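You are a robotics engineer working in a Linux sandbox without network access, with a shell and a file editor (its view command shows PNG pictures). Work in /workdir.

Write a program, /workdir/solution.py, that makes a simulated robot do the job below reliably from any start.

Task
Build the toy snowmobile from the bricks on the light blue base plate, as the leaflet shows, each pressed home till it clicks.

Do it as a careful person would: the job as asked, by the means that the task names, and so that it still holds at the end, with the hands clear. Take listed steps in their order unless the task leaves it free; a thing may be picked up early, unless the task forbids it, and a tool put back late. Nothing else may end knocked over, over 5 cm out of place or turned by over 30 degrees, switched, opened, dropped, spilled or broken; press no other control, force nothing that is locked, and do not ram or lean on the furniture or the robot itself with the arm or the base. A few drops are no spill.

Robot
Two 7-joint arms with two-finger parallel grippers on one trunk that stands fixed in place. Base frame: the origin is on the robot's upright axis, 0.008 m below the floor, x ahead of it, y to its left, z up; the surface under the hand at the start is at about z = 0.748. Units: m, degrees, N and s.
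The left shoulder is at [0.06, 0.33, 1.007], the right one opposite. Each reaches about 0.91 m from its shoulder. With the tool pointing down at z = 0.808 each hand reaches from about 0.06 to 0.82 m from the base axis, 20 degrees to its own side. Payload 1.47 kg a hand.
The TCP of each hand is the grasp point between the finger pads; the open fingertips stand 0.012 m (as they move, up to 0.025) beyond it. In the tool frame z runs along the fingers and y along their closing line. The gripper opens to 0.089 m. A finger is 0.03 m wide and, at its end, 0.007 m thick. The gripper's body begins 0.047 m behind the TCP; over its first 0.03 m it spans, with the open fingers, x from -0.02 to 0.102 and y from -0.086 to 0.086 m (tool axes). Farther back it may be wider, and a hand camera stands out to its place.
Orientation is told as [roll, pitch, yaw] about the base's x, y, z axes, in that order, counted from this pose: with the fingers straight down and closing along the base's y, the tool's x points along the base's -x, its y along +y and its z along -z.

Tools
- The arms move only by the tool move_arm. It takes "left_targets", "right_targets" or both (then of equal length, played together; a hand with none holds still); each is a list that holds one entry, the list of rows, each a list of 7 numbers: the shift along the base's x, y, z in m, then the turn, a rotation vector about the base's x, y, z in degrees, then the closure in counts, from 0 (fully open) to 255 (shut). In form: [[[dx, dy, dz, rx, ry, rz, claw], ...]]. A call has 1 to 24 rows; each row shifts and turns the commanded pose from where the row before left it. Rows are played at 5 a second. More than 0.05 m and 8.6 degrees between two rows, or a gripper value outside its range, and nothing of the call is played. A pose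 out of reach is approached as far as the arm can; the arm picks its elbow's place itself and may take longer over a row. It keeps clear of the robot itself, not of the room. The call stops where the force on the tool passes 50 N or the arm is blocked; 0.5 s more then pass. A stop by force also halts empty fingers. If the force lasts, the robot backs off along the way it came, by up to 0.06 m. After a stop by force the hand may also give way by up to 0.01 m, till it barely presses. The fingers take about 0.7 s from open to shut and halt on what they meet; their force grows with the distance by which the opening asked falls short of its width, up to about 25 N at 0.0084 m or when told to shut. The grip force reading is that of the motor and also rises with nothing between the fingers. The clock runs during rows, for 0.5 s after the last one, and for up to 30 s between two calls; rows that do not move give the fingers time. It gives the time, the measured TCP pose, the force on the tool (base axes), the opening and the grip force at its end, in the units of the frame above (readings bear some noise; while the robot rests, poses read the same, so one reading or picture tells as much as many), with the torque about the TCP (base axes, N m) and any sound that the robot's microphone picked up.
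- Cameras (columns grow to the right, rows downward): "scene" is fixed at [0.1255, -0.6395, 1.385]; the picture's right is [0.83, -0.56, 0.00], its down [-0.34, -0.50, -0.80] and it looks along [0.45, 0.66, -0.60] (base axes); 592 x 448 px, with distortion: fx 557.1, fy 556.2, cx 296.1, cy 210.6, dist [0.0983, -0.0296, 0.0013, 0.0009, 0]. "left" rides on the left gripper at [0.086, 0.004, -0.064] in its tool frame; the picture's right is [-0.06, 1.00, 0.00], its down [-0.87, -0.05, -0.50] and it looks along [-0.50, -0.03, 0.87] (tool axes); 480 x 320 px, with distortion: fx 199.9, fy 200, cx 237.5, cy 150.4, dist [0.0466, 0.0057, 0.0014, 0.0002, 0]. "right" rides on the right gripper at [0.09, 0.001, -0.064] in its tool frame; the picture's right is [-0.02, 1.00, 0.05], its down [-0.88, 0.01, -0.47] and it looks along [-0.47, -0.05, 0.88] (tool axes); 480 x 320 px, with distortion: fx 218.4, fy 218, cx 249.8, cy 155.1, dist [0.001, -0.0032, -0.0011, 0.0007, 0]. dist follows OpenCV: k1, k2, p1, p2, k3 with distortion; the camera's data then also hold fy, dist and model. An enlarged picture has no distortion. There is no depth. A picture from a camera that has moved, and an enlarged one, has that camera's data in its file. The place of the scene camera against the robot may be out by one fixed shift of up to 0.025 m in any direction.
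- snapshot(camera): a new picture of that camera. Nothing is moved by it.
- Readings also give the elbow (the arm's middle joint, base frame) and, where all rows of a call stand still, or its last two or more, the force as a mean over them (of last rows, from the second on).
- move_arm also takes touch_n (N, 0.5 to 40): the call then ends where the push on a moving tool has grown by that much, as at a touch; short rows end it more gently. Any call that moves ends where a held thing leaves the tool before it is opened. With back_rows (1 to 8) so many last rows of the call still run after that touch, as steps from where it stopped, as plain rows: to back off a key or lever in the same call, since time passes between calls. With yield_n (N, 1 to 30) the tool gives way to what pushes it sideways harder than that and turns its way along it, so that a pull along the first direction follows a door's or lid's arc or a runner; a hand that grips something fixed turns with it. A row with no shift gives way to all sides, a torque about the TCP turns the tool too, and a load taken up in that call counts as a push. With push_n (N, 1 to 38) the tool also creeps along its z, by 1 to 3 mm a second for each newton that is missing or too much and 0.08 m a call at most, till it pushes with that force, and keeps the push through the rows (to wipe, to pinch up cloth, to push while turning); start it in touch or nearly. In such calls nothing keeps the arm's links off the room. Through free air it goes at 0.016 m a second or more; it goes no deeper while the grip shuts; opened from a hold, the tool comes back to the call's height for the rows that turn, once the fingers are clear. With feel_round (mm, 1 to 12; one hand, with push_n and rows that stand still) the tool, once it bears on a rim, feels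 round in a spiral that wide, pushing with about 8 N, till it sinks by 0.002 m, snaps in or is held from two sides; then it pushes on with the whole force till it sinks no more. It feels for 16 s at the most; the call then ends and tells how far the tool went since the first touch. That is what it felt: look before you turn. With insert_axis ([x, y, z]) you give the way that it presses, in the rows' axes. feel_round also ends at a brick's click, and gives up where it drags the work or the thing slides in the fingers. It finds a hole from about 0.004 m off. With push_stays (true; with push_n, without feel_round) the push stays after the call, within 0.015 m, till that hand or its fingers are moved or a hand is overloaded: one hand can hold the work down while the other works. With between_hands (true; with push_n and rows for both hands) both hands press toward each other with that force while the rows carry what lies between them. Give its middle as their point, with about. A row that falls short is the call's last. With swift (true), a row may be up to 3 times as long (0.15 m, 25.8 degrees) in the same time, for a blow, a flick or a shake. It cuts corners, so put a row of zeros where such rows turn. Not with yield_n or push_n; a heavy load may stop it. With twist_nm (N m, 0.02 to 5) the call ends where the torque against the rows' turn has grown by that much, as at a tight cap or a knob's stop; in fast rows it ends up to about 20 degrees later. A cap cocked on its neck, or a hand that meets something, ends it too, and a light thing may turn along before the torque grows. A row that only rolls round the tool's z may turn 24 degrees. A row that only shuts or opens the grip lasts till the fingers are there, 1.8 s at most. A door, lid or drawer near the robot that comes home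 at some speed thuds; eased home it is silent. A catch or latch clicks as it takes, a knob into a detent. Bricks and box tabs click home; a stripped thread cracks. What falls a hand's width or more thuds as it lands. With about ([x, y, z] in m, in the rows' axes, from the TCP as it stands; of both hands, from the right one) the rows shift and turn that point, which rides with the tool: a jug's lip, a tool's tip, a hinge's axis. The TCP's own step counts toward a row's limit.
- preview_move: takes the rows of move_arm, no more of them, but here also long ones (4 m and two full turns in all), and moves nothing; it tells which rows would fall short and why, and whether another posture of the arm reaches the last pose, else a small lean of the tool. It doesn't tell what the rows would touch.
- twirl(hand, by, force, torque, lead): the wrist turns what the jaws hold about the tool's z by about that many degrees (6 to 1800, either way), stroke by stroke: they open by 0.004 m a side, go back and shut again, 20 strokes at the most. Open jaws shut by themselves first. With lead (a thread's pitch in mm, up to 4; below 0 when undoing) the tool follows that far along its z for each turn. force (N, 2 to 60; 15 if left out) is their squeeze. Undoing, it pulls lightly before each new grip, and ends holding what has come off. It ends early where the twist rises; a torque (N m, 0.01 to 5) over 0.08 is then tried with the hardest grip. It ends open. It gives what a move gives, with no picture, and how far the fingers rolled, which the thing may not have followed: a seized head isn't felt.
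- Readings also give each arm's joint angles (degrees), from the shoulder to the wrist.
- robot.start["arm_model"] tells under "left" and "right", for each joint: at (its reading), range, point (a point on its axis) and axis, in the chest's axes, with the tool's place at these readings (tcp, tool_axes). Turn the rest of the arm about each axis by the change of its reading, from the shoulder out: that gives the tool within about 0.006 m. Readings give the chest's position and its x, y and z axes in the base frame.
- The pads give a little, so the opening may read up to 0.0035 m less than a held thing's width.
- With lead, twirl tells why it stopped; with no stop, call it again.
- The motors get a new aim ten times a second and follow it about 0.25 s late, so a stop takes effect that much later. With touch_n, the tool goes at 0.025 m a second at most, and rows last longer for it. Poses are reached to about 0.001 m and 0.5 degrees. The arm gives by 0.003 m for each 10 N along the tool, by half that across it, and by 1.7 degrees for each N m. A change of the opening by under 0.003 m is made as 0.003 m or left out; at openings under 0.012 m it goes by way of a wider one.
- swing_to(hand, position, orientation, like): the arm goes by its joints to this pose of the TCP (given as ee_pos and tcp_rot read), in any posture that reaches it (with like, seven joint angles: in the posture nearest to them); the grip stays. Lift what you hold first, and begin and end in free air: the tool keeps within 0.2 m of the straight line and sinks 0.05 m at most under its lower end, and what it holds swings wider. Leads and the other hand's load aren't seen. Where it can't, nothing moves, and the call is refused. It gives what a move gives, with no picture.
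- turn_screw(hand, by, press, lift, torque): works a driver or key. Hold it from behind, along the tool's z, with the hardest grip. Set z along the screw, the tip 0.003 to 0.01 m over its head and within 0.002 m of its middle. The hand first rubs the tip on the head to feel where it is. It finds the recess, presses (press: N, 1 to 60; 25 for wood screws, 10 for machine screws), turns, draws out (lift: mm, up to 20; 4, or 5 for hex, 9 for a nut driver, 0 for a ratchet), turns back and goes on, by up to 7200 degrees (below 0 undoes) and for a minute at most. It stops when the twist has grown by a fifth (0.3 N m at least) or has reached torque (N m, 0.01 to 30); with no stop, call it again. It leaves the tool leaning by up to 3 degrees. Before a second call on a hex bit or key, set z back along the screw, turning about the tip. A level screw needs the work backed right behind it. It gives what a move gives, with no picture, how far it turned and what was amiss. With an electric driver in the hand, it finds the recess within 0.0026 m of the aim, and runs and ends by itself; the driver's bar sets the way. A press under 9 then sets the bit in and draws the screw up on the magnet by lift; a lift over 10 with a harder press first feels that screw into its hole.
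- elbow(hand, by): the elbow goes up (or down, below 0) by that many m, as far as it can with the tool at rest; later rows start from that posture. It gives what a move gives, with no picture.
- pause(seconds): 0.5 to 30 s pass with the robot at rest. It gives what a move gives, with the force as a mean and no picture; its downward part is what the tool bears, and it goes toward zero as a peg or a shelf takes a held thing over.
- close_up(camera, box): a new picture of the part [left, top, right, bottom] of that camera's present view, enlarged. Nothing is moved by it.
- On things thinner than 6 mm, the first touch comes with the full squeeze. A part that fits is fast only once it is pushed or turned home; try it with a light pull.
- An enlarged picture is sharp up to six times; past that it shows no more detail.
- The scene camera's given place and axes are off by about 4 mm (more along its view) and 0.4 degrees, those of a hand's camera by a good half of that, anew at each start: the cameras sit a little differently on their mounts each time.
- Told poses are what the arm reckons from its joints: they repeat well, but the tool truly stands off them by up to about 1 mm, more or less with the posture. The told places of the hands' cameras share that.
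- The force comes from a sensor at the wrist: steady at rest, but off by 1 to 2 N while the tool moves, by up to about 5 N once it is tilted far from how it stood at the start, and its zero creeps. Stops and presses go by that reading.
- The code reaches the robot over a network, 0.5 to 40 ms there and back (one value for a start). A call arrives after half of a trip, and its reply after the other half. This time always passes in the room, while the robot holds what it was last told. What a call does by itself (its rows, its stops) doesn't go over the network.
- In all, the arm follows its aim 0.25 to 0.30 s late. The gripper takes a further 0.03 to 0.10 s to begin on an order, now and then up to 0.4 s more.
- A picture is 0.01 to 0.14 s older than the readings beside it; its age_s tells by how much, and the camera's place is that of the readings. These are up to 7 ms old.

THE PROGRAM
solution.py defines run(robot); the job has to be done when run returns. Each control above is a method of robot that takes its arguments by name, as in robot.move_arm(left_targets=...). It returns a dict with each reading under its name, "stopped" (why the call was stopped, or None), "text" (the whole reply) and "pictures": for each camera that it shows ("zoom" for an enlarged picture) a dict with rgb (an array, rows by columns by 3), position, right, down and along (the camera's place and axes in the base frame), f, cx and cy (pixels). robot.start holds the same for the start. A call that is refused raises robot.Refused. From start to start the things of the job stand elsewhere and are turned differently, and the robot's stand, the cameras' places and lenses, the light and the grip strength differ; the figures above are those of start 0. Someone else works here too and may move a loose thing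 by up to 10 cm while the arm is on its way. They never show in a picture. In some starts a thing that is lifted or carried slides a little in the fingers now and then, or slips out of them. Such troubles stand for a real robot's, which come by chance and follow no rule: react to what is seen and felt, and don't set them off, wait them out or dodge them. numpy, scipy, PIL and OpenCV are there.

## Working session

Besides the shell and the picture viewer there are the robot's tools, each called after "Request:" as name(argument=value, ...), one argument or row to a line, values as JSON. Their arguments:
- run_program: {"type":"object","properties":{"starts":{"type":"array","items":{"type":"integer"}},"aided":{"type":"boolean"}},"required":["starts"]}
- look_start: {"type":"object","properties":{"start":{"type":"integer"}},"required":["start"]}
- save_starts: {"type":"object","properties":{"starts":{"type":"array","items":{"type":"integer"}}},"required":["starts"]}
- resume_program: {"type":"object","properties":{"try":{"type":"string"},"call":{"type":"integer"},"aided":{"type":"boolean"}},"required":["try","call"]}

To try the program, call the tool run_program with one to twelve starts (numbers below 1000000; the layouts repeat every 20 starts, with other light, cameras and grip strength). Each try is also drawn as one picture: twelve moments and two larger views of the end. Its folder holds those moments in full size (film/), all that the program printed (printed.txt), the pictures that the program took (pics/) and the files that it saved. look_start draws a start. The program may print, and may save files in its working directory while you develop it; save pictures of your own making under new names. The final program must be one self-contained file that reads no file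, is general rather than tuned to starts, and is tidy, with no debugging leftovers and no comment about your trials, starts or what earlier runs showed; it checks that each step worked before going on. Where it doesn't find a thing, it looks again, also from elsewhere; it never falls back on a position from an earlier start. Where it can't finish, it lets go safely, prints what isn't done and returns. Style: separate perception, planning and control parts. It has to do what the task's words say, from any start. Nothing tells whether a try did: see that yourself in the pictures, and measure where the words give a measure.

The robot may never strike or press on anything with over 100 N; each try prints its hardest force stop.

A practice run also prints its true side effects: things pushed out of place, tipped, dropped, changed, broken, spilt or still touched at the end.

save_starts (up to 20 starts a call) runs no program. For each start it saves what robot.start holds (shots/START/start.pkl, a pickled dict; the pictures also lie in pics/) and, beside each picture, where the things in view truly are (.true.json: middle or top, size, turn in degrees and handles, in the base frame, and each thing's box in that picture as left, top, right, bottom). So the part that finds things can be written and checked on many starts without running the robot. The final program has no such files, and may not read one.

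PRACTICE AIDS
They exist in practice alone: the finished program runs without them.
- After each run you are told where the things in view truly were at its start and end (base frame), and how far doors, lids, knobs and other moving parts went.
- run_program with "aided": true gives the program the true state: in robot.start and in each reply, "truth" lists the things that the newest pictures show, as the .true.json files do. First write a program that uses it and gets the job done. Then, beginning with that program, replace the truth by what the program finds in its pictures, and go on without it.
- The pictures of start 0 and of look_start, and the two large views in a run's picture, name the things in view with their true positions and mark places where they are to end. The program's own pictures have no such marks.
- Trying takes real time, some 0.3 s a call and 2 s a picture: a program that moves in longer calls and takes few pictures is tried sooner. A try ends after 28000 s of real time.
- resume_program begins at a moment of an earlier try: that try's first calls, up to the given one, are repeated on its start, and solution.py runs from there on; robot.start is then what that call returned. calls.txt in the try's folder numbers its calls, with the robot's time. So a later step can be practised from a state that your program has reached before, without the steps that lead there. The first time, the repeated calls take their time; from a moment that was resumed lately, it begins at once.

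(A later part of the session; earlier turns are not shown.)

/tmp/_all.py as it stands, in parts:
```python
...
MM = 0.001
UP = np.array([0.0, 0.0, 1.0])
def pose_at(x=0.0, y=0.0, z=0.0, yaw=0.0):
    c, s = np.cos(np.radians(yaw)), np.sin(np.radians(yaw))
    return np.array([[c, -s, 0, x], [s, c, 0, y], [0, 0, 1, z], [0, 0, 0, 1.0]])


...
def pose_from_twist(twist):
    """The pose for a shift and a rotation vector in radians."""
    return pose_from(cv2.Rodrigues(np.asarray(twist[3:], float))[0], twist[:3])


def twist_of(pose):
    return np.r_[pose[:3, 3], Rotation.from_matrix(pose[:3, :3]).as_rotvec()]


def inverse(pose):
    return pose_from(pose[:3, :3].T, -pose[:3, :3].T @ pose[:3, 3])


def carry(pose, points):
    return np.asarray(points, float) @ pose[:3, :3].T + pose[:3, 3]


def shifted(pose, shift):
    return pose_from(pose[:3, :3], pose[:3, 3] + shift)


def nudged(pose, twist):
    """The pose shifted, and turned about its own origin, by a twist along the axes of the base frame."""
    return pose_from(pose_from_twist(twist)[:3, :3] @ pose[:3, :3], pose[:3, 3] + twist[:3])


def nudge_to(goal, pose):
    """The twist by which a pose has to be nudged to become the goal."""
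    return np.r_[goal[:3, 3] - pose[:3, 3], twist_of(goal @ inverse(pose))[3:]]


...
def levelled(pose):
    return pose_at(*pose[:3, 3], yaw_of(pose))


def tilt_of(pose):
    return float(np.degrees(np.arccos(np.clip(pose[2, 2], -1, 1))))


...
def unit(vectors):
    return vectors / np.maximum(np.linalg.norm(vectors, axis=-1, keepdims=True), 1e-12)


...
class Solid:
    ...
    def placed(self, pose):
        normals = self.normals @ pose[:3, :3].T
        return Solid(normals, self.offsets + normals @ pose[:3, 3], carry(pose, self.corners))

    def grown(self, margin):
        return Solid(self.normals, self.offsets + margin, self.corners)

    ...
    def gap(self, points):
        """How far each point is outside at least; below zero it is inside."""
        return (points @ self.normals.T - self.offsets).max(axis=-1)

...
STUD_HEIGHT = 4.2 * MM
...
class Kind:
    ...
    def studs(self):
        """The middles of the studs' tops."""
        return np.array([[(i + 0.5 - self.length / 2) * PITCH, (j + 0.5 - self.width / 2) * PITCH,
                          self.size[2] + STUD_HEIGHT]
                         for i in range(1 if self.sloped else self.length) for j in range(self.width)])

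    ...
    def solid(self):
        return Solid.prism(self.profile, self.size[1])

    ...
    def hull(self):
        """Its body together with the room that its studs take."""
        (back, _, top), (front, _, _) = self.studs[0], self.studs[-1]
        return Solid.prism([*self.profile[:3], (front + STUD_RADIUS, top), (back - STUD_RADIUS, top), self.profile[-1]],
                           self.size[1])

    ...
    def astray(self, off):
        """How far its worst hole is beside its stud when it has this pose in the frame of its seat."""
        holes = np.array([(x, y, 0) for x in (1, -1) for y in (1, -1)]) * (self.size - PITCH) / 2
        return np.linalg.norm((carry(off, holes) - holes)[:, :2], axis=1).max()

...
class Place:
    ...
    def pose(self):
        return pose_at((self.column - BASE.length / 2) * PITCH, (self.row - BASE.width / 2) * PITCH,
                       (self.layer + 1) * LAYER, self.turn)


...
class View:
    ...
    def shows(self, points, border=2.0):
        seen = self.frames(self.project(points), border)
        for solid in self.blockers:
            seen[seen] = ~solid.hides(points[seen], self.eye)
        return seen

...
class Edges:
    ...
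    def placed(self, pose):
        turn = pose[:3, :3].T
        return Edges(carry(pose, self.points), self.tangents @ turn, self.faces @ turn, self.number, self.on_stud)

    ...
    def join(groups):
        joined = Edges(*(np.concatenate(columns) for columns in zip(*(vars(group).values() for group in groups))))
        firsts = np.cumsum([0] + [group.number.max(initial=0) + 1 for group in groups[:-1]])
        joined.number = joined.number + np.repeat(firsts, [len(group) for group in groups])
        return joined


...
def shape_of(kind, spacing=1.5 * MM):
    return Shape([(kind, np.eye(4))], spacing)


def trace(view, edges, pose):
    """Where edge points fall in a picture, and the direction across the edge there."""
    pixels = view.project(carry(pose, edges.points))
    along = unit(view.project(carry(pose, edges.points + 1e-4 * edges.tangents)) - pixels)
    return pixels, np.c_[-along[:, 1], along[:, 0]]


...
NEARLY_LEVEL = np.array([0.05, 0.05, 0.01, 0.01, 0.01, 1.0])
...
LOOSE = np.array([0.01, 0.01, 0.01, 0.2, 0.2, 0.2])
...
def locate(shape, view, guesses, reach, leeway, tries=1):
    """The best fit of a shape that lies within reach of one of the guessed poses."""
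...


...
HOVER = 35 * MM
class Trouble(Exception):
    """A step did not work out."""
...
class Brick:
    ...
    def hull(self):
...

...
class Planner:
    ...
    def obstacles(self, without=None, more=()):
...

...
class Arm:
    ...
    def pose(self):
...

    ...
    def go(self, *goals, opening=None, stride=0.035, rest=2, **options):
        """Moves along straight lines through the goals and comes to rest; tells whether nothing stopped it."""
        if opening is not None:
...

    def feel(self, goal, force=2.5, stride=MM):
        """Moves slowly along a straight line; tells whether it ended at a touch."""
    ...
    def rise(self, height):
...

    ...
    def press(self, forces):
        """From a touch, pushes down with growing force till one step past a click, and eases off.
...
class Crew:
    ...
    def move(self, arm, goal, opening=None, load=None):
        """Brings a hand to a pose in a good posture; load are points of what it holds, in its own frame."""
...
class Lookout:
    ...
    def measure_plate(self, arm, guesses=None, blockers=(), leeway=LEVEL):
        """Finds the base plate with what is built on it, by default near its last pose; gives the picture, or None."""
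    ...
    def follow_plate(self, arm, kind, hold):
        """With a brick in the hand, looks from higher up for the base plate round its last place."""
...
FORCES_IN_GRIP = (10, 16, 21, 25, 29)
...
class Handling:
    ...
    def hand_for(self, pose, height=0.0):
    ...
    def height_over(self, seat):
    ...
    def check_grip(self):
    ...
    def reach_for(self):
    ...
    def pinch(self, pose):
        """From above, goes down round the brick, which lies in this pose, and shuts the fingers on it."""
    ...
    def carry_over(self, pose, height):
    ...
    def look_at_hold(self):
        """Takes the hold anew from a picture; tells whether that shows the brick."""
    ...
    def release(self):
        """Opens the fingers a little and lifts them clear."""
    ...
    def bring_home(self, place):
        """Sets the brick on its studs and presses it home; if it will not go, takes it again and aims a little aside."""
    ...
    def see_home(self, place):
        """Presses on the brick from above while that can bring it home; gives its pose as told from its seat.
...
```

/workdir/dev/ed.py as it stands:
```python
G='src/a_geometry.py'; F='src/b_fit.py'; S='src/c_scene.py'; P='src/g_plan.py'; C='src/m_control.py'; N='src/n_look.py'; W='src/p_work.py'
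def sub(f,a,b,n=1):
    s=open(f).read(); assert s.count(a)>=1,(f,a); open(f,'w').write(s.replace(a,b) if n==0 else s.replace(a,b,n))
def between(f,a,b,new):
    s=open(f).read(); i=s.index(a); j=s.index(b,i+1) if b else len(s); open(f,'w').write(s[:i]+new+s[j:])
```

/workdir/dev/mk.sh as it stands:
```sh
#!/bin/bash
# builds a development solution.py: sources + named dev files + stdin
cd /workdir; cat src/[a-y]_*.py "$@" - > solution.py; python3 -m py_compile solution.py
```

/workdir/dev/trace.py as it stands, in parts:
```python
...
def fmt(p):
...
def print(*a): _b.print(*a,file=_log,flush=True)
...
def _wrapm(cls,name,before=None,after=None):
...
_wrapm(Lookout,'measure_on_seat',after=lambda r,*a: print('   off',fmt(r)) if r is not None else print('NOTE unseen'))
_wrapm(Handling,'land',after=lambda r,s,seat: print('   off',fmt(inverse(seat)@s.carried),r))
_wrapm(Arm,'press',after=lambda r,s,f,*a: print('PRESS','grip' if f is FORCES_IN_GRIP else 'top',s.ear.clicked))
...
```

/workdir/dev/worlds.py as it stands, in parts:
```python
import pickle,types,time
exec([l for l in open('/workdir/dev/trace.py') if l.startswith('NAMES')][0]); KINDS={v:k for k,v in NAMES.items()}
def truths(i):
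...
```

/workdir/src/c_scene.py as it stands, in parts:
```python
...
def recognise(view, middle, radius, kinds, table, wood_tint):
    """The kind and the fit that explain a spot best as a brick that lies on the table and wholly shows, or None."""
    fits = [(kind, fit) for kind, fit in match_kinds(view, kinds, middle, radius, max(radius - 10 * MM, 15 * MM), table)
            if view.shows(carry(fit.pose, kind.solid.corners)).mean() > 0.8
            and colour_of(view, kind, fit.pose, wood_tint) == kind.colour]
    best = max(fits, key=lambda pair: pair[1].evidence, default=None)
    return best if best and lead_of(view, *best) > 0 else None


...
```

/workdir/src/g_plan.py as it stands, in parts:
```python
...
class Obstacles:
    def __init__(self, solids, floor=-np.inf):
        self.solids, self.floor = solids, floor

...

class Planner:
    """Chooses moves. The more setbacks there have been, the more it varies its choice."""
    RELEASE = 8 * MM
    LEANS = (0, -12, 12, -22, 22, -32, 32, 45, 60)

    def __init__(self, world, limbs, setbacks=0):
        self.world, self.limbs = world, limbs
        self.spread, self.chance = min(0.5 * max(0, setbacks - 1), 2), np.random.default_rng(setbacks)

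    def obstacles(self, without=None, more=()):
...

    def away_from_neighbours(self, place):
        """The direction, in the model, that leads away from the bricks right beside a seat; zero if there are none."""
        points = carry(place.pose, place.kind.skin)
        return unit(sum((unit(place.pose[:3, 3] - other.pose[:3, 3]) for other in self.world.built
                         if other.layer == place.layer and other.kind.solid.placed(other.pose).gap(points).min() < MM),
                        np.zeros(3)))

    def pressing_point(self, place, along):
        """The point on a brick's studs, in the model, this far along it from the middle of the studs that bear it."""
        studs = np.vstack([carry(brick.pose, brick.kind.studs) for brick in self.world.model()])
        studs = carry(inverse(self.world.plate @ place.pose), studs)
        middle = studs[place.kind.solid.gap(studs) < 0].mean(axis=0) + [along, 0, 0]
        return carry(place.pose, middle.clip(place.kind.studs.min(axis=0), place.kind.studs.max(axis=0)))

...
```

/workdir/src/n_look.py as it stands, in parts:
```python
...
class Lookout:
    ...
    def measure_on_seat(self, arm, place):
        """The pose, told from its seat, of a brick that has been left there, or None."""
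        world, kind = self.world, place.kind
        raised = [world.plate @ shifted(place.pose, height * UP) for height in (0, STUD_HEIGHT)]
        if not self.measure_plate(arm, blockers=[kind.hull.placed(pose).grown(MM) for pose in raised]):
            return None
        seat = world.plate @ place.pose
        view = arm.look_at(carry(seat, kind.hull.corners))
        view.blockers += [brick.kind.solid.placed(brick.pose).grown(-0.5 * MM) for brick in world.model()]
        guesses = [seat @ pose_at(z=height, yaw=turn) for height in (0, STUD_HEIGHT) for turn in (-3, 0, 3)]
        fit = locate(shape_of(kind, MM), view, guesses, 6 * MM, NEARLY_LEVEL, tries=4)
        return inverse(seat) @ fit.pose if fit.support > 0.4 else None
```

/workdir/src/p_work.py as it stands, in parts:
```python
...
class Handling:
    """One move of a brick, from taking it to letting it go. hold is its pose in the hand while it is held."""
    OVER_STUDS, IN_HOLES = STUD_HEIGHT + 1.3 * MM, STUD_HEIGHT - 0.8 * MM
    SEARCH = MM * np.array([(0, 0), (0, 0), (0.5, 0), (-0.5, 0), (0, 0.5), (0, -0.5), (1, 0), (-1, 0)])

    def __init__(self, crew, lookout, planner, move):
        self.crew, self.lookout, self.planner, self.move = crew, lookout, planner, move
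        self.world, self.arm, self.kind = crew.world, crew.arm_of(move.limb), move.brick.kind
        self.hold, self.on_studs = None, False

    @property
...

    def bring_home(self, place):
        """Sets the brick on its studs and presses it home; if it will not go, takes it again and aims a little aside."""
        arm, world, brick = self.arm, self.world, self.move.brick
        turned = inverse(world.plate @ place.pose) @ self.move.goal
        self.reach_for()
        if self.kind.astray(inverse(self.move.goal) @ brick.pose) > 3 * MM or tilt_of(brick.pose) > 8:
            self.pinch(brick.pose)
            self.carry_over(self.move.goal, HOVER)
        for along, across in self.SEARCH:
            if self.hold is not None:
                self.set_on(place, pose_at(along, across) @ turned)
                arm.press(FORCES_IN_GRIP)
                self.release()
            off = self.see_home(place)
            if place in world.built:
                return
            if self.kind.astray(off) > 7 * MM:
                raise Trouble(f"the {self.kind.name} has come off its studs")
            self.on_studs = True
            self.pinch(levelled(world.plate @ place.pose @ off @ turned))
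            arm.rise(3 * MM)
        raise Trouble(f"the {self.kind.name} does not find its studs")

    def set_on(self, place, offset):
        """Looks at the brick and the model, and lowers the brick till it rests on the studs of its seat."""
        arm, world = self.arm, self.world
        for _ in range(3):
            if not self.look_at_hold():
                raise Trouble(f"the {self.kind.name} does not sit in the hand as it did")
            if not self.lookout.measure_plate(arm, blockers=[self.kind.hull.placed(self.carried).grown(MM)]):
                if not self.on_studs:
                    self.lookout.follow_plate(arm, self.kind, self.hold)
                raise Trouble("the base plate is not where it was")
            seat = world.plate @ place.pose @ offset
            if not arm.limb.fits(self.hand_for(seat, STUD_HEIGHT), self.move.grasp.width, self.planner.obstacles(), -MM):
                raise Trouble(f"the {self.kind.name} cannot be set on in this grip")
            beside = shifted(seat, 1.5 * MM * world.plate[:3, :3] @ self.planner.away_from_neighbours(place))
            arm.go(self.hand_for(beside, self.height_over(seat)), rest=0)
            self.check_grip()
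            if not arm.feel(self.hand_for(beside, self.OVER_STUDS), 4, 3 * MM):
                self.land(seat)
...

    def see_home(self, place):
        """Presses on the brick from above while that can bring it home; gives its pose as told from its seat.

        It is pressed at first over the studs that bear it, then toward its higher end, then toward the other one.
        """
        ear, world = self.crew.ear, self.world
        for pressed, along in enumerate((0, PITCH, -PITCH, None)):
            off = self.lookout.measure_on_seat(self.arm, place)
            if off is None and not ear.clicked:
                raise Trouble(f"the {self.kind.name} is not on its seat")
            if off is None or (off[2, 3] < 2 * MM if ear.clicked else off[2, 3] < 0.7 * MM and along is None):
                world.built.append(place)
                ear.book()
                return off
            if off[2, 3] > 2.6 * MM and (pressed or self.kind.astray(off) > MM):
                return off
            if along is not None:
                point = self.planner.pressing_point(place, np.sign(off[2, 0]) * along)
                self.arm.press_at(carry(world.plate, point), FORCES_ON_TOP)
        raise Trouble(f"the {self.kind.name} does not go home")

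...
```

```bash
cd /workdir && cp -r src keep/src_027 && cat > /tmp/e.py <<'E'
exec(open('dev/ed.py').read())
sub(S,'''            if view.shows(carry(fit.pose, kind.solid.corners)).mean() > 0.8
''','''            if fit.support > 0.53 and view.shows(carry(fit.pose, kind.solid.corners)).mean() > 0.8
''')
between(N,'''        guesses = [seat @ pose_at(z=height, yaw=turn) for height''',None,'''        guesses = [seat @ pose_at(z=height, yaw=turn) for height in (0, STUD_HEIGHT) for turn in (-3, 0, 3)]
        fits = [locate(shape_of(kind, MM), view, guesses, 6 * MM, NEARLY_LEVEL, tries=4)]
        if fits[0].support < 0.6:
            guesses = [seat @ pose_from_twist(np.r_[0, 0, STUD_HEIGHT, np.radians(turn)])
                       for turn in product((-7, 0, 7), (-6, -3, 0, 3, 6), range(-12, 13, 3))]
            fits.append(locate(shape_of(kind, MM), view, guesses, 10 * MM, LOOSE, tries=10))
        fit = max(fits, key=lambda fit: fit.support * (fit.pose[2, 3] > seat[2, 3] - 1.5 * MM))
        return inverse(seat) @ fit.pose if fit.support > 0.47 else None
''')
sub(P,'''class Planner:
''','''class StudSearch:
    """Keeps the odds of each small offset being the one at which a brick's holes are truly over their studs."""
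    OFFSETS = np.mgrid[-2:2.01:0.1, -2:2.01:0.1].reshape(2, -1).T * MM
    DOUBT, CATCH = 0.6 * MM, 0.5 * MM

    def __init__(self):
        self.odds = (1 + (np.linalg.norm(self.OFFSETS, axis=1) / self.DOUBT) ** 2) ** -2

    @property
    def best(self):
        side = round(len(self.odds) ** 0.5)
        return self.OFFSETS[cv2.GaussianBlur(self.odds.reshape(side, side), (0, 0), 3).argmax()]

    def missed(self, offset):
        self.odds *= 1 - 0.85 * np.exp(-(np.linalg.norm(self.OFFSETS - offset, axis=1) / self.CATCH) ** 4)


class Planner:
''')
between(W,'    OVER_STUDS, IN_HOLES','    def __init__','''    OVER_STUDS, BESIDE, SUNK = STUD_HEIGHT + 1.8 * MM, 2.2 * MM, 0.37 * MM

''')
between(W,'    def bring_home(','    def see_home(','''    def bring_home(self, place):
        """Sets the brick on its studs and presses it home; if it will not go, takes it and sets it on again."""
        arm, world, brick = self.arm, self.world, self.move.brick
        turned = inverse(world.plate @ place.pose) @ self.move.goal
        self.reach_for()
        if self.kind.astray(inverse(self.move.goal) @ brick.pose) > 3 * MM or tilt_of(brick.pose) > 4:
            self.pinch(brick.pose)
            self.carry_over(self.move.goal, HOVER)
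        for _ in range(5):
            if self.hold is not None:
                self.set_on(place, turned)
                arm.press(FORCES_IN_GRIP)
                self.release()
            off = self.see_home(place)
            if place in world.built:
                return
            if self.kind.astray(off) > 7 * MM:
                raise Trouble(f"the {self.kind.name} has come off its studs")
            self.on_studs = True
            self.pinch(levelled(world.plate @ place.pose @ off @ turned))
            arm.rise(5 * MM)
        raise Trouble(f"the {self.kind.name} does not find its studs")

    def set_on(self, place, turned):
        """Looks at the brick and the model, and lowers the brick till the studs of its seat are in its holes."""
        arm, world = self.arm, self.world
        for last in (False, False, True):
            if not self.look_at_hold():
                raise Trouble(f"the {self.kind.name} does not sit in the hand as it did")
            if not self.lookout.measure_plate(arm, blockers=[self.kind.hull.placed(self.carried).grown(MM)]):
                if not self.on_studs:
                    self.lookout.follow_plate(arm, self.kind, self.hold)
                raise Trouble("the base plate is not where it was")
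            seat = world.plate @ place.pose @ turned
            if not arm.limb.fits(self.hand_for(seat, STUD_HEIGHT), self.move.grasp.width, self.planner.obstacles(), -MM):
                raise Trouble(f"the {self.kind.name} cannot be set on in this grip")
            beside = shifted(seat, self.BESIDE * world.plate[:3, :3] @ self.planner.free_side(place))
            arm.go(self.hand_for(beside, self.height_over(seat)), rest=0)
            self.check_grip()
            blocked = arm.feel(self.hand_for(beside, self.OVER_STUDS), 4, 3 * MM)
            if (not blocked or self.height_over(seat) < self.OVER_STUDS) and (self.find_studs(seat, beside, last) or last):
                self.on_studs = True
                return
            arm.rise(15 * MM)
        raise Trouble(f"the {self.kind.name} does not get down to its studs")

    def dab(self, seat):
        """Lowers the brick to a light touch; gives its pose as told from its seat."""
        self.arm.feel(shifted(self.arm.aim, -10 * MM * UP), 2, 0.7 * MM)
        self.check_grip()
        return inverse(seat) @ self.carried

    def find_studs(self, seat, beside, hasty):
        """Dabs the brick on the studs here and there; tells whether it has sunk, as it does where they enter its holes.

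        The first dab is beside the seat and shows how high the studs' tops are. What the pictures had wrong in that
        height they had wrong along the line of sight. Each dab shows how far the arm drifts on its way down.
        """
        arm, search = self.arm, StudSearch()
        off = self.dab(seat)
        drift = nudge_to(off, inverse(seat) @ beside) * [1, 1, 0, 1, 1, 1]
        sight = carry(arm.pose, arm.limb.lens.eye) - seat[:3, 3]
        seat = shifted(seat, 0.7 * np.clip(off[2, 3] - STUD_HEIGHT, -MM, MM) * sight * [1, 1, 0] / sight[2])
        heights = [off[2, 3]]
        for _ in range(1 if hasty else 8):
            aim = pose_at(*search.best)
            arm.go(shifted(arm.aim, 2.5 * MM * UP), self.hand_for(seat @ nudged(aim, -drift), self.OVER_STUDS), rest=0)
            off = self.dab(seat)
            if off[2, 3] < np.median(heights) - self.SUNK:
                return True
            heights.append(off[2, 3])
            search.missed(off[:2, 3])
            drift += 0.6 * nudge_to(off, aim) * [1, 1, 0, 1, 1, 1]
        return False

''')
sub(W,'''            if off[2, 3] > 2.6 * MM and (pressed or self.kind.astray(off) > MM):
''','''            if self.kind.astray(off) > (MM if off[2, 3] > 2.6 * MM else 2 * MM) or (pressed and off[2, 3] > 2.6 * MM):
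''')
between(P,'    def away_from_neighbours','    def pressing_point','''    def free_side(self, place):
        """The direction, in the model, that leads away from the bricks right beside a seat."""
        points = carry(place.pose, place.kind.skin)
        return unit(sum((unit(place.pose[:3, 3] - other.pose[:3, 3]) for other in self.world.built
                         if other.layer == place.layer and other.kind.solid.placed(other.pose).gap(points).min() < MM),
                        np.array([0, 0.1, 0])))

''')
sub('dev/trace.py',"_wrapm(Handling,'land',after=lambda r,s,seat: print('   off',fmt(inverse(seat)@s.carried),r))",
"_wrapm(Handling,'dab',after=lambda r,s,seat: print('   dab',np.round(s.hold[:3,:3]@r[:3,3]*1000,2),np.round(np.degrees(twist_of(r)[3:]),2)))\n_wrapm(Handling,'find_studs',after=lambda r,*a: print('   found',r))")
E
python3 /tmp/e.py; cat > dev/lands.py <<'E'
import re,sys,glob,numpy as np,collections
def nums(s): return np.array(re.findall(r'-?\d+\.\d*',s),float)
rows=collections.defaultdict(list); N=collections.Counter(); steps=[]; R=[]
for a in sys.argv[1:]:
  for d in sorted(glob.glob(f'/workdir/runs/{a}*')):
    L=open(d+'/log.txt').read().split('\n'); dabs=[]
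    for i,l in enumerate(L):
        if l.startswith('====='): w=l.split(); name=f"{w[1][:3]}{w[2]}{w[3][0]}"; side=w[4]; dabs=[]
        if l.startswith('   dab'): dabs.append(nums(l))
        if l.startswith('   found'):
            ok='True' in l; res=''
            for x in L[i+1:]:
                if x.startswith(('=====','   dab')): break
                if x.startswith('PRESS'): res+=x.split()[1][0]+'C'*('True' in x)
            N[len(dabs)-1 if ok else 'x']+=1
            if ok and 'C' in res: steps.append(round(np.median([q[2] for q in dabs[:-1]])-dabs[-1][2],1)); R.append([dabs[0][2],*dabs[-1][:2]])
            if not ok or len(dabs)>4 or 'C' not in res:
                print(d[-3:],name,side,' '.join(f"({q[0]:+.1f} {q[1]:+.1f} {q[2]:.1f})" for q in dabs),ok,res)
            dabs=[]
print(dict(N),'steps',sorted((float(k),v) for k,v in collections.Counter(steps).items())); R=np.array(R); print('top,x,y mean',R.mean(0).round(2),'sd',R.std(0).round(2))
E
dev/mk.sh dev/trace.py </dev/null
```

```text
(no output)
```

Request:
run_program(
  starts=[30,31],
)

```text
start 30: the program ran to its end; ended at 691 s after 443 calls; force stops 0; side effects: none; picture: runs/029_start30/film.png
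truly, at the start (base frame, m): light blue base plate middle [0.605, -0.07, 0.741], turned -169.0 degrees; black one-by-four building plate middle [0.488, 0.208, 0.741], turned 111.0 degrees; black one-by-four building plate middle [0.581, -0.205, 0.741], turned -112.0 degrees; grey two-by-four building plate middle [0.704, 0.242, 0.741], turned -74.0 degrees; black two-by-four brick middle [0.688, -0.278, 0.747], turned 96.0 degrees; grey two-by-four brick middle [0.715, 0.147, 0.747], turned 114.0 degrees; red two-by-six building plate middle [0.564, 0.186, 0.741], turned 64.0 degrees; red two-by-two building plate middle [0.473, -0.266, 0.741], turned 114.0 degrees; black two-by-three brick middle [0.505, 0.297, 0.747], turned 25.0 degrees; red two-by-two brick middle [0.491, 0.065, 0.747], turned 83.0 degrees; red two-by-three sloped brick middle [0.785, 0.038, 0.747], turned -28.0 degrees; white two-by-two sloped brick middle [0.589, 0.113, 0.747], turned 114.0 degrees; green two-by-two brick middle [0.636, -0.341, 0.747], turned 97.0 degrees; yellow two-by-two brick middle [0.496, -0.211, 0.747], turned -120.0 degrees
truly, at the end (base frame, m): light blue base plate middle [0.591, -0.073, 0.741], turned -172.0 degrees; black one-by-four building plate middle [0.635, -0.043, 0.747], turned 8.0 degrees; black one-by-four building plate middle [0.642, -0.09, 0.747], turned -172.0 degrees; grey two-by-four building plate middle [0.559, -0.078, 0.747], turned -172.0 degrees; black two-by-four brick middle [0.559, -0.078, 0.76], turned -172.0 degrees; grey two-by-four brick middle [0.622, -0.069, 0.76], turned 98.0 degrees; red two-by-six building plate middle [0.606, -0.071, 0.773], turned 8.0 degrees; red two-by-two building plate middle [0.543, -0.08, 0.773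], turned 98.0 degrees; black two-by-three brick middle [0.551, -0.079, 0.786], turned 8.0 degrees; red two-by-two brick middle [0.591, -0.073, 0.786], turned 98.0 degrees; red two-by-three sloped brick middle [0.63, -0.067, 0.786], turned 8.0 degrees; white two-by-two sloped brick middle [0.606, -0.071, 0.805], turned 8.0 degrees; green two-by-two brick middle [0.559, -0.078, 0.805], turned 98.0 degrees; yellow two-by-two brick middle [0.559, -0.078, 0.824], turned -82.0 degrees

start 31: the program ran to its end; ended at 642 s after 432 calls; force stops 0; side effects: none; picture: runs/029_start31/film.png
truly, at the start (base frame, m): light blue base plate middle [0.578, -0.155, 0.742], turned -88.0 degrees; black one-by-four building plate middle [0.427, 0.242, 0.742], turned 93.0 degrees; black one-by-four building plate middle [0.564, 0.15, 0.742], turned -118.0 degrees; grey two-by-four building plate middle [0.369, -0.308, 0.742], turned 93.0 degrees; black two-by-four brick middle [0.428, 0.053, 0.748], turned -118.0 degrees; grey two-by-four brick middle [0.484, -0.369, 0.748], turned -96.0 degrees; red two-by-six building plate middle [0.674, 0.177, 0.742], turned -86.0 degrees; red two-by-two building plate middle [0.523, -0.274, 0.742], turned 109.0 degrees; black two-by-three brick middle [0.501, -0.457, 0.748], turned -6.0 degrees; red two-by-two brick middle [0.579, -0.427, 0.748], turned 94.0 degrees; red two-by-three sloped brick middle [0.625, 0.076, 0.748], turned 170.0 degrees; white two-by-two sloped brick middle [0.528, 0.009, 0.748], turned 69.0 degrees; green two-by-two brick middle [0.72, 0.08, 0.748], turned 89.0 degrees; yellow two-by-two brick middle [0.453, -0.033, 0.748], turned -136.0 degrees
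truly, at the end (base frame, m): light blue base plate middle [0.566, -0.153, 0.742], turned -87.0 degrees; black one-by-four building plate middle [0.54, -0.106, 0.748], turned 93.0 degrees; black one-by-four building plate middle [0.588, -0.103, 0.748], turned -87.0 degrees; grey two-by-four building plate middle [0.568, -0.184, 0.748], turned 93.0 degrees; black two-by-four brick middle [0.568, -0.184, 0.761], turned -87.0 degrees; grey two-by-four brick middle [0.565, -0.121, 0.761], turned 3.0 degrees; red two-by-six building plate middle [0.566, -0.137, 0.774], turned -87.0 degrees; red two-by-two building plate middle [0.569, -0.2, 0.774], turned 93.0 degrees; black two-by-three brick middle [0.568, -0.192, 0.787], turned 93.0 degrees; red two-by-two brick middle [0.566, -0.152, 0.787], turned 93.0 degrees; red two-by-three sloped brick middle [0.564, -0.113, 0.787], turned 93.0 degrees; white two-by-two sloped brick middle [0.566, -0.137, 0.806], turned 93.0 degrees; green two-by-two brick middle [0.568, -0.184, 0.806], turned 93.0 degrees; yellow two-by-two brick middle [0.568, -0.184, 0.825], turned -177.0 degrees; white peg tub middle [0.361, -0.756, 0.756], turned -109.0 degrees; yellow peg middle [0.509, -0.682, 0.745], turned -78.0 degrees
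```

```bash
cd /workdir && python3 dev/sum.py 029 | cut -c1-2500; python3 dev/lands.py 029
```

```text
## 029_start30 clicks 13  | bla1x4p R@74 g tC | bla1x4p L@109 g tC | gre2x4p L@145 g tC | gre2x4b L@182 gC | bla2x4b R@204 gC | red2x2p R@228 gC | red2x6p L@249 g tC | red2x3s L~@285 <<285 NOTE tilt 0>0 lean 22>22 w32>> | red2x3s L@299 gC | red2x2b R@319 gC | bla2x3b L@341 gC | gre2x2b R@369 gC | whi2x2s L@391 gC | yel2x2b R@414 gC
## 029_start31 clicks 13  | bla1x4p L@66 g tC | bla1x4p L@103 g tC | gre2x4p R@137 g tC | gre2x4b R@174 gC | bla2x4b R@198 gC | red2x2p R@221 gC | red2x6p L@243 g tC | red2x3s L@281 gC | red2x2b R@304 gC | bla2x3b R@326 gC | gre2x2b L~@348 <<348 NOTE tilt 0>0 lean 0>0 w32>> | gre2x2b R@364 gC | whi2x2s R@384 gC | yel2x2b R@405 gC
{1: 25, 2: 1} steps [(0.4, 1), (0.6, 4), (0.7, 5), (0.8, 7), (0.9, 5), (1.1, 2), (1.2, 2)]
top,x,y mean [ 3.89  0.02 -0.06] sd [0.39 0.25 0.22]
```

Request:
run_program(
  starts=[32,33,34,35,36,37,39,40],
)

```text
start 32: the program ran to its end; ended at 645 s after 428 calls; force stops 0; side effects: none; picture: runs/030_start32/film.png
truly, at the start (base frame, m): light blue base plate middle [0.523, -0.142, 0.754], turned -18.0 degrees; black one-by-four building plate middle [0.598, 0.194, 0.754], turned -103.0 degrees; black one-by-four building plate middle [0.401, 0.153, 0.754], turned 113.0 degrees; grey two-by-four building plate middle [0.459, 0.164, 0.754], turned -113.0 degrees; black two-by-four brick middle [0.691, -0.203, 0.76], turned -33.0 degrees; grey two-by-four brick middle [0.676, 0.017, 0.76], turned 91.0 degrees; red two-by-six building plate middle [0.489, -0.266, 0.754], turned 73.0 degrees; red two-by-two building plate middle [0.494, -0.364, 0.754], turned 110.0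 degrees; black two-by-three brick middle [0.584, -0.421, 0.76], turned -71.0 degrees; red two-by-two brick middle [0.511, -0.015, 0.76], turned 67.0 degrees; red two-by-three sloped brick middle [0.705, 0.181, 0.76], turned -110.0 degrees; white two-by-two sloped brick middle [0.302, -0.371, 0.76], turned 83.0 degrees; green two-by-two brick middle [0.538, 0.206, 0.76], turned 108.0 degrees; yellow two-by-two brick middle [0.451, 0.052, 0.76], turned -107.0 degrees
truly, at the end (base frame, m): light blue base plate middle [0.511, -0.142, 0.754], turned -18.0 degrees; black one-by-four building plate middle [0.458, -0.149, 0.76], turned 162.0 degrees; black one-by-four building plate middle [0.473, -0.104, 0.76], turned 162.0 degrees; grey two-by-four building plate middle [0.542, -0.152, 0.76], turned 162.0 degrees; black two-by-four brick middle [0.542, -0.152, 0.773], turned -18.0 degrees; grey two-by-four brick middle [0.481, -0.132, 0.773], turned 72.0 degrees; red two-by-six building plate middle [0.496, -0.137, 0.786], turned 162.0 degrees; black two-by-three brick middle [0.549, -0.154, 0.799], turned -18.0 degrees; red two-by-two brick middle [0.511, -0.142, 0.799], turned 72.0 degrees; red two-by-three sloped brick middle [0.473, -0.129, 0.799], turned 161.0 degrees; white two-by-two sloped brick middle [0.496, -0.137, 0.818], turned 162.0 degrees; green two-by-two brick middle [0.542, -0.152, 0.818], turned 71.0 degrees; yellow two-by-two brick middle [0.542, -0.152, 0.837], turned -109.0 degrees; white peg tub middle [0.37, -0.583, 0.767], turned -70.0 degrees; yellow peg middle [0.461, -0.7, 0.756], turned -61.0 degrees; purple peg middle [0.531, -0.646, 0.756], turned -60.0 degrees

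start 33: the program ran to its end; ended at 717 s after 473 calls; force stops 0; side effects: none; picture: runs/030_start33/film.png
truly, at the start (base frame, m): light blue base plate middle [0.602, -0.198, 0.754], turned -38.0 degrees; black one-by-four building plate middle [0.692, 0.214, 0.754], turned 99.0 degrees; black one-by-four building plate middle [0.421, 0.129, 0.754], turned -131.0 degrees; grey two-by-four building plate middle [0.398, -0.112, 0.754], turned -69.0 degrees; black two-by-four brick middle [0.449, -0.333, 0.76], turned 50.0 degrees; grey two-by-four brick middle [0.481, 0.14, 0.76], turned 93.0 degrees; red two-by-six building plate middle [0.374, 0.246, 0.754], turned 95.0 degrees; red two-by-two building plate middle [0.33, -0.132, 0.754], turned 119.0 degrees; black two-by-three brick middle [0.584, 0.101, 0.76], turned 118.0 degrees; red two-by-two brick middle [0.36, 0.066, 0.76], turned 80.0 degrees; red two-by-three sloped brick middle [0.561, 0.228, 0.76], turned -173.0 degrees; white two-by-two sloped brick middle [0.467, -0.086, 0.76], turned 112.0 degrees; green two-by-two brick middle [0.638, 0.071, 0.76], turned 83.0 degrees; yellow two-by-two brick middle [0.338, -0.263, 0.76], turned -85.0 degrees
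truly, at the end (base frame, m): light blue base plate middle [0.595, -0.199, 0.754], turned -37.0 degrees; black one-by-four building plate middle [0.542, -0.189, 0.76], turned 143.0 degrees; black one-by-four building plate middle [0.571, -0.151, 0.76], turned 143.0 degrees; grey two-by-four building plate middle [0.62, -0.218, 0.76], turned -37.0 degrees; black two-by-four brick middle [0.62, -0.218, 0.773], turned 143.0 degrees; grey two-by-four brick middle [0.569, -0.179, 0.773], turned 53.0 degrees; red two-by-six building plate middle [0.582, -0.189, 0.786], turned -37.0 degrees; red two-by-two building plate middle [0.633, -0.228, 0.786], turned 53.0 degrees; black two-by-three brick middle [0.627, -0.223, 0.799], turned 143.0 degrees; red two-by-two brick middle [0.595, -0.199, 0.799], turned 53.0 degrees; red two-by-three sloped brick middle [0.563, -0.175, 0.799], turned 143.0 degrees; white two-by-two sloped brick middle [0.582, -0.189, 0.818], turned 143.0 degrees; green two-by-two brick middle [0.62, -0.218, 0.818], turned 53.0 degrees; yellow two-by-two brick middle [0.62, -0.218, 0.837], turned -127.0 degrees; yellow peg middle [0.461, -0.566, 0.756], turned -107.0 degrees

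start 34: the program ran to its end; ended at 787 s after 513 calls; force stops 0; side effects: none; picture: runs/030_start34/film.png
truly, at the start (base frame, m): light blue base plate middle [0.559, 0.062, 0.742], turned 33.0 degrees; black one-by-four building plate middle [0.465, 0.37, 0.742], turned 73.0 degrees; black one-by-four building plate middle [0.556, 0.191, 0.742], turned -56.0 degrees; grey two-by-four building plate middle [0.732, 0.406, 0.742], turned -75.0 degrees; black two-by-four brick middle [0.764, 0.143, 0.748], turned -179.0 degrees; grey two-by-four brick middle [0.757, 0.072, 0.748], turned 6.0 degrees; red two-by-six building plate middle [0.641, -0.174, 0.742], turned 116.0 degrees; red two-by-two building plate middle [0.513, -0.153, 0.742], turned 53.0 degrees; black two-by-three brick middle [0.729, 0.282, 0.748], turned 102.0 degrees; red two-by-two brick middle [0.634, 0.208, 0.748], turned 75.0 degrees; red two-by-three sloped brick middle [0.738, -0.166, 0.748], turned -135.0 degrees; white two-by-two sloped brick middle [0.636, -0.274, 0.748], turned 95.0 degrees; green two-by-two brick middle [0.477, 0.212, 0.748], turned 113.0 degrees; yellow two-by-two brick middle [0.681, 0.157, 0.748], turned -45.0 degrees
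truly, at the end (base frame, m): light blue base plate middle [0.55, 0.06, 0.742], turned 33.0 degrees; black one-by-four building plate middle [0.577, 0.107, 0.748], turned 33.0 degrees; black one-by-four building plate middle [0.603, 0.066, 0.748], turned -147.0 degrees; grey two-by-four building plate middle [0.523, 0.043, 0.748], turned -147.0 degrees; black two-by-four brick middle [0.523, 0.043, 0.761], turned -147.0 degrees; grey two-by-four brick middle [0.577, 0.078, 0.761], turned -57.0 degrees; red two-by-six building plate middle [0.563, 0.069, 0.774], turned -147.0 degrees; red two-by-two building plate middle [0.51, 0.034, 0.774], turned 33.0 degrees; black two-by-three brick middle [0.516, 0.038, 0.787], turned 33.0 degrees; red two-by-two brick middle [0.55, 0.06, 0.787], turned 33.0 degrees; red two-by-three sloped brick middle [0.583, 0.082, 0.787], turned 33.0 degrees; white two-by-two sloped brick middle [0.563, 0.069, 0.806], turned 33.0 degrees; green two-by-two brick middle [0.523, 0.043, 0.806], turned 123.0 degrees; yellow two-by-two brick middle [0.523, 0.043, 0.825], turned -57.0 degrees; white peg tub middle [0.566, -0.568, 0.756], turned -57.0 degrees

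start 35: the program ran to its end; ended at 684 s after 448 calls; force stops 0; side effects: none; picture: runs/030_start35/film.png
truly, at the start (base frame, m): light blue base plate middle [0.563, -0.08, 0.754], turned 176.0 degrees; black one-by-four building plate middle [0.412, 0.14, 0.754], turned 116.0 degrees; black one-by-four building plate middle [0.555, 0.28, 0.754], turned 61.0 degrees; grey two-by-four building plate middle [0.491, 0.349, 0.754], turned 68.0 degrees; black two-by-four brick middle [0.615, -0.305, 0.76], turned 86.0 degrees; grey two-by-four brick middle [0.571, 0.133, 0.76], turned 101.0 degrees; red two-by-six building plate middle [0.688, -0.17, 0.754], turned 95.0 degrees; red two-by-two building plate middle [0.471, -0.277, 0.754], turned 134.0 degrees; black two-by-three brick middle [0.45, -0.015, 0.76], turned 81.0 degrees; red two-by-two brick middle [0.413, -0.191, 0.76], turned 71.0 degrees; red two-by-three sloped brick middle [0.496, 0.089, 0.76], turned 81.0 degrees; white two-by-two sloped brick middle [0.497, 0.16, 0.76], turned 59.0 degrees; green two-by-two brick middle [0.711, 0.027, 0.76], turned 55.0 degrees; yellow two-by-two brick middle [0.416, 0.356, 0.76], turned -106.0 degrees; white peg tub middle [0.443, -0.598, 0.768], turned -117.0 degrees; yellow peg middle [0.581, -0.613, 0.757], turned -118.0 degrees
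truly, at the end (base frame, m): light blue base plate middle [0.554, -0.081, 0.754], turned 175.0 degrees; black one-by-four building plate middle [0.508, -0.053, 0.76], turned 175.0 degrees; black one-by-four building plate middle [0.505, -0.101, 0.76], turned -5.0 degrees; grey two-by-four building plate middle [0.586, -0.083, 0.76], turned -5.0 degrees; black two-by-four brick middle [0.586, -0.083, 0.773], turned 175.0 degrees; grey two-by-four brick middle [0.522, -0.078, 0.773], turned 85.0 degrees; red two-by-six building plate middle [0.538, -0.08, 0.786], turned 175.0 degrees; red two-by-two building plate middle [0.602, -0.085, 0.786], turned 175.0 degrees; black two-by-three brick middle [0.594, -0.084, 0.799], turned -5.0 degrees; red two-by-two brick middle [0.554, -0.081, 0.799], turned 85.0 degrees; red two-by-three sloped brick middle [0.514, -0.078, 0.799], turned 175.0 degrees; white two-by-two sloped brick middle [0.538, -0.08, 0.818], turned 175.0 degrees; green two-by-two brick middle [0.586, -0.083, 0.818], turned 85.0 degrees; yellow two-by-two brick middle [0.586, -0.083, 0.837], turned 175.0 degrees; white peg tub middle [0.443, -0.598, 0.768], turned -117.0 degrees; yellow peg middle [0.581, -0.613, 0.757], turned -118.0 degrees

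start 36: the program ran to its end; ended at 3262 s after 1147 calls; force stops 0; side effects: none; picture: runs/030_start36/film.png
truly, at the start (base frame, m): light blue base plate middle [0.687, -0.174, 0.748], turned -151.0 degrees; black one-by-four building plate middle [0.669, 0.186, 0.748], turned 126.0 degrees; black one-by-four building plate middle [0.691, 0.104, 0.748], turned 91.0 degrees; grey two-by-four building plate middle [0.59, 0.032, 0.748], turned 42.0 degrees; black two-by-four brick middle [0.778, -0.042, 0.754], turned -85.0 degrees; grey two-by-four brick middle [0.467, -0.435, 0.754], turned 62.0 degrees; red two-by-six building plate middle [0.519, -0.275, 0.748], turned 55.0 degrees; red two-by-two building plate middle [0.65, -0.323, 0.748], turned 55.0 degrees; black two-by-three brick middle [0.495, 0.067, 0.754], turned 118.0 degrees; red two-by-two brick middle [0.654, -0.033, 0.754], turned 114.0 degrees; red two-by-three sloped brick middle [0.756, 0.079, 0.754], turned 88.0 degrees; white two-by-two sloped brick middle [0.498, -0.079, 0.754], turned 82.0 degrees; green two-by-two brick middle [0.557, -0.068, 0.754], turned 93.0 degrees; yellow two-by-two brick middle [0.64, -0.392, 0.754], turned -84.0 degrees
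truly, at the end (base frame, m): light blue base plate middle [0.688, -0.174, 0.748], turned -151.0 degrees; black one-by-four building plate middle [0.669, 0.186, 0.748], turned 126.0 degrees; black one-by-four building plate middle [0.709, 0.103, 0.748], turned 91.0 degrees; grey two-by-four building plate middle [0.59, 0.032, 0.748], turned 42.0 degrees; black two-by-four brick middle [0.778, -0.042, 0.754], turned -85.0 degrees; grey two-by-four brick middle [0.467, -0.435, 0.754], turned 62.0 degrees; red two-by-six building plate middle [0.519, -0.275, 0.748], turned 55.0 degrees; red two-by-two building plate middle [0.65, -0.323, 0.748], turned 55.0 degrees; black two-by-three brick middle [0.495, 0.067, 0.754], turned 118.0 degrees; red two-by-two brick middle [0.654, -0.033, 0.754], turned 114.0 degrees; red two-by-three sloped brick middle [0.756, 0.079, 0.754], turned 88.0 degrees; white two-by-two sloped brick middle [0.498, -0.079, 0.754], turned 82.0 degrees; green two-by-two brick middle [0.557, -0.068, 0.754], turned 93.0 degrees; yellow two-by-two brick middle [0.64, -0.392, 0.754], turned -84.0 degrees

start 37: the program ran to its end; ended at 1772 s after 790 calls; force stops 0; side effects: none; picture: runs/030_start37/film.png
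truly, at the start (base frame, m): light blue base plate middle [0.585, -0.083, 0.749], turned 174.0 degrees; black one-by-four building plate middle [0.425, 0.257, 0.749], turned 119.0 degrees; black one-by-four building plate middle [0.483, 0.248, 0.749], turned -84.0 degrees; grey two-by-four building plate middle [0.719, 0.266, 0.749], turned -127.0 degrees; black two-by-four brick middle [0.631, 0.2, 0.756], turned -100.0 degrees; grey two-by-four brick middle [0.557, -0.36, 0.756], turned -79.0 degrees; red two-by-six building plate middle [0.531, -0.246, 0.749], turned 99.0 degrees; red two-by-two building plate middle [0.616, -0.196, 0.749], turned 69.0 degrees; black two-by-three brick middle [0.452, -0.227, 0.756], turned 73.0 degrees; red two-by-two brick middle [0.568, 0.276, 0.756], turned 115.0 degrees; red two-by-three sloped brick middle [0.399, -0.351, 0.756], turned -1.0 degrees; white two-by-two sloped brick middle [0.525, 0.111, 0.756], turned 51.0 degrees; green two-by-two brick middle [0.402, 0.042, 0.756], turned 65.0 degrees; yellow two-by-two brick middle [0.573, 0.035, 0.756], turned -121.0 degrees; leaflet middle [0.813, -0.123, 0.877], turned -103.0 degrees
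truly, at the end (base frame, m): light blue base plate middle [0.586, -0.084, 0.749], turned 174.0 degrees; black one-by-four building plate middle [0.425, 0.257, 0.749], turned 119.0 degrees; black one-by-four building plate middle [0.483, 0.248, 0.749], turned -84.0 degrees; grey two-by-four building plate middle [0.719, 0.266, 0.749], turned -127.0 degrees; black two-by-four brick middle [0.631, 0.2, 0.756], turned -100.0 degrees; grey two-by-four brick middle [0.557, -0.36, 0.756], turned -79.0 degrees; red two-by-six building plate middle [0.531, -0.246, 0.749], turned 99.0 degrees; red two-by-two building plate middle [0.616, -0.196, 0.749], turned 69.0 degrees; black two-by-three brick middle [0.452, -0.227, 0.756], turned 73.0 degrees; red two-by-two brick middle [0.568, 0.276, 0.756], turned 115.0 degrees; red two-by-three sloped brick middle [0.399, -0.351, 0.756], turned -1.0 degrees; white two-by-two sloped brick middle [0.525, 0.111, 0.756], turned 51.0 degrees; green two-by-two brick middle [0.402, 0.042, 0.756], turned 65.0 degrees; yellow two-by-two brick middle [0.573, 0.035, 0.756], turned -121.0 degrees; white peg tub middle [0.433, -0.658, 0.763], turned -84.0 degrees; yellow peg middle [0.589, -0.617, 0.751], turned -120.0 degrees

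start 39: the program ran to its end; ended at 693 s after 472 calls; force stops 0; side effects: none; picture: runs/030_start39/film.png
truly, at the start (base frame, m): light blue base plate middle [0.568, -0.039, 0.739], turned 76.0 degrees; black one-by-four building plate middle [0.531, 0.289, 0.739], turned 91.0 degrees; black one-by-four building plate middle [0.402, 0.24, 0.739], turned -109.0 degrees; grey two-by-four building plate middle [0.623, 0.312, 0.739], turned -86.0 degrees; black two-by-four brick middle [0.488, 0.166, 0.746], turned 62.0 degrees; grey two-by-four brick middle [0.553, -0.271, 0.746], turned 51.0 degrees; red two-by-six building plate middle [0.461, -0.133, 0.739], turned 83.0 degrees; red two-by-two building plate middle [0.31, -0.168, 0.739], turned 119.0 degrees; black two-by-three brick middle [0.446, 0.055, 0.746], turned 79.0 degrees; red two-by-two brick middle [0.638, 0.223, 0.746], turned 127.0 degrees; red two-by-three sloped brick middle [0.552, -0.187, 0.746], turned -88.0 degrees; white two-by-two sloped brick middle [0.365, -0.338, 0.746], turned 76.0 degrees; green two-by-two brick middle [0.34, 0.092, 0.746], turned 88.0 degrees; yellow two-by-two brick middle [0.63, 0.154, 0.746], turned -74.0 degrees; leaflet middle [0.83, -0.125, 0.867], turned -99.0 degrees
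truly, at the end (base frame, m): light blue base plate middle [0.553, -0.037, 0.739], turned 75.0 degrees; black one-by-four building plate middle [0.588, 0.004, 0.746], turned 75.0 degrees; black one-by-four building plate middle [0.542, 0.016, 0.746], turned -105.0 degrees; grey two-by-four building plate middle [0.545, -0.068, 0.746], turned -105.0 degrees; black two-by-four brick middle [0.545, -0.068, 0.759], turned 75.0 degrees; grey two-by-four brick middle [0.561, -0.006, 0.759], turned 165.0 degrees; red two-by-six building plate middle [0.557, -0.021, 0.771], turned 75.0 degrees; black two-by-three brick middle [0.542, -0.075, 0.784], turned 75.0 degrees; red two-by-two brick middle [0.553, -0.037, 0.784], turned 75.0 degrees; red two-by-three sloped brick middle [0.563, 0.002, 0.784], turned 75.0 degrees; white two-by-two sloped brick middle [0.557, -0.021, 0.804], turned 75.0 degrees; green two-by-two brick middle [0.544, -0.067, 0.804], turned 75.0 degrees; yellow two-by-two brick middle [0.544, -0.067, 0.823], turned -105.0 degrees; yellow peg middle [0.456, -0.55, 0.742], turned -61.0 degrees; white peg tub middle [0.325, -0.643, 0.753], turned -71.0 degrees; purple peg middle [0.572, -0.666, 0.742], turned -174.0 degrees

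start 40: the program ran to its end; ended at 639 s after 433 calls; force stops 0; side effects: none; picture: runs/030_start40/film.png
truly, at the start (base frame, m): light blue base plate middle [0.51, -0.061, 0.753], turned 173.0 degrees; black one-by-four building plate middle [0.419, 0.22, 0.753], turned 109.0 degrees; black one-by-four building plate middle [0.529, -0.244, 0.753], turned 109.0 degrees; grey two-by-four building plate middle [0.454, 0.316, 0.753], turned 106.0 degrees; black two-by-four brick middle [0.587, -0.258, 0.759], turned 84.0 degrees; grey two-by-four brick middle [0.663, -0.294, 0.759], turned -34.0 degrees; red two-by-six building plate middle [0.652, 0.303, 0.753], turned 104.0 degrees; red two-by-two building plate middle [0.413, -0.243, 0.753], turned 55.0 degrees; black two-by-three brick middle [0.42, -0.308, 0.759], turned 162.0 degrees; red two-by-two brick middle [0.647, -0.002, 0.759], turned 92.0 degrees; red two-by-three sloped brick middle [0.572, 0.243, 0.759], turned 163.0 degrees; white two-by-two sloped brick middle [0.644, 0.135, 0.759], turned 100.0 degrees; green two-by-two brick middle [0.519, 0.037, 0.759], turned 118.0 degrees; yellow two-by-two brick middle [0.52, 0.104, 0.759], turned -88.0 degrees
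truly, at the end (base frame, m): light blue base plate middle [0.497, -0.052, 0.753], turned 172.0 degrees; black one-by-four building plate middle [0.446, -0.07, 0.759], turned -8.0 degrees; black one-by-four building plate middle [0.452, -0.022, 0.759], turned 172.0 degrees; grey two-by-four building plate middle [0.529, -0.056, 0.759], turned -8.0 degrees; black two-by-four brick middle [0.529, -0.056, 0.772], turned 172.0 degrees; grey two-by-four brick middle [0.465, -0.048, 0.772], turned 82.0 degrees; red two-by-six building plate middle [0.481, -0.05, 0.785], turned -8.0 degrees; red two-by-two building plate middle [0.544, -0.059, 0.785], turned 82.0 degrees; black two-by-three brick middle [0.536, -0.058, 0.798], turned 172.0 degrees; red two-by-two brick middle [0.497, -0.052, 0.798], turned 82.0 degrees; red two-by-three sloped brick middle [0.457, -0.047, 0.798], turned 172.0 degrees; white two-by-two sloped brick middle [0.481, -0.05, 0.817], turned 172.0 degrees; green two-by-two brick middle [0.528, -0.056, 0.817], turned 82.0 degrees; yellow two-by-two brick middle [0.528, -0.057, 0.836], turned -98.0 degrees; white peg tub middle [0.403, -0.578, 0.766], turned -117.0 degrees; yellow peg middle [0.507, -0.62, 0.756], turned -106.0 degrees
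```

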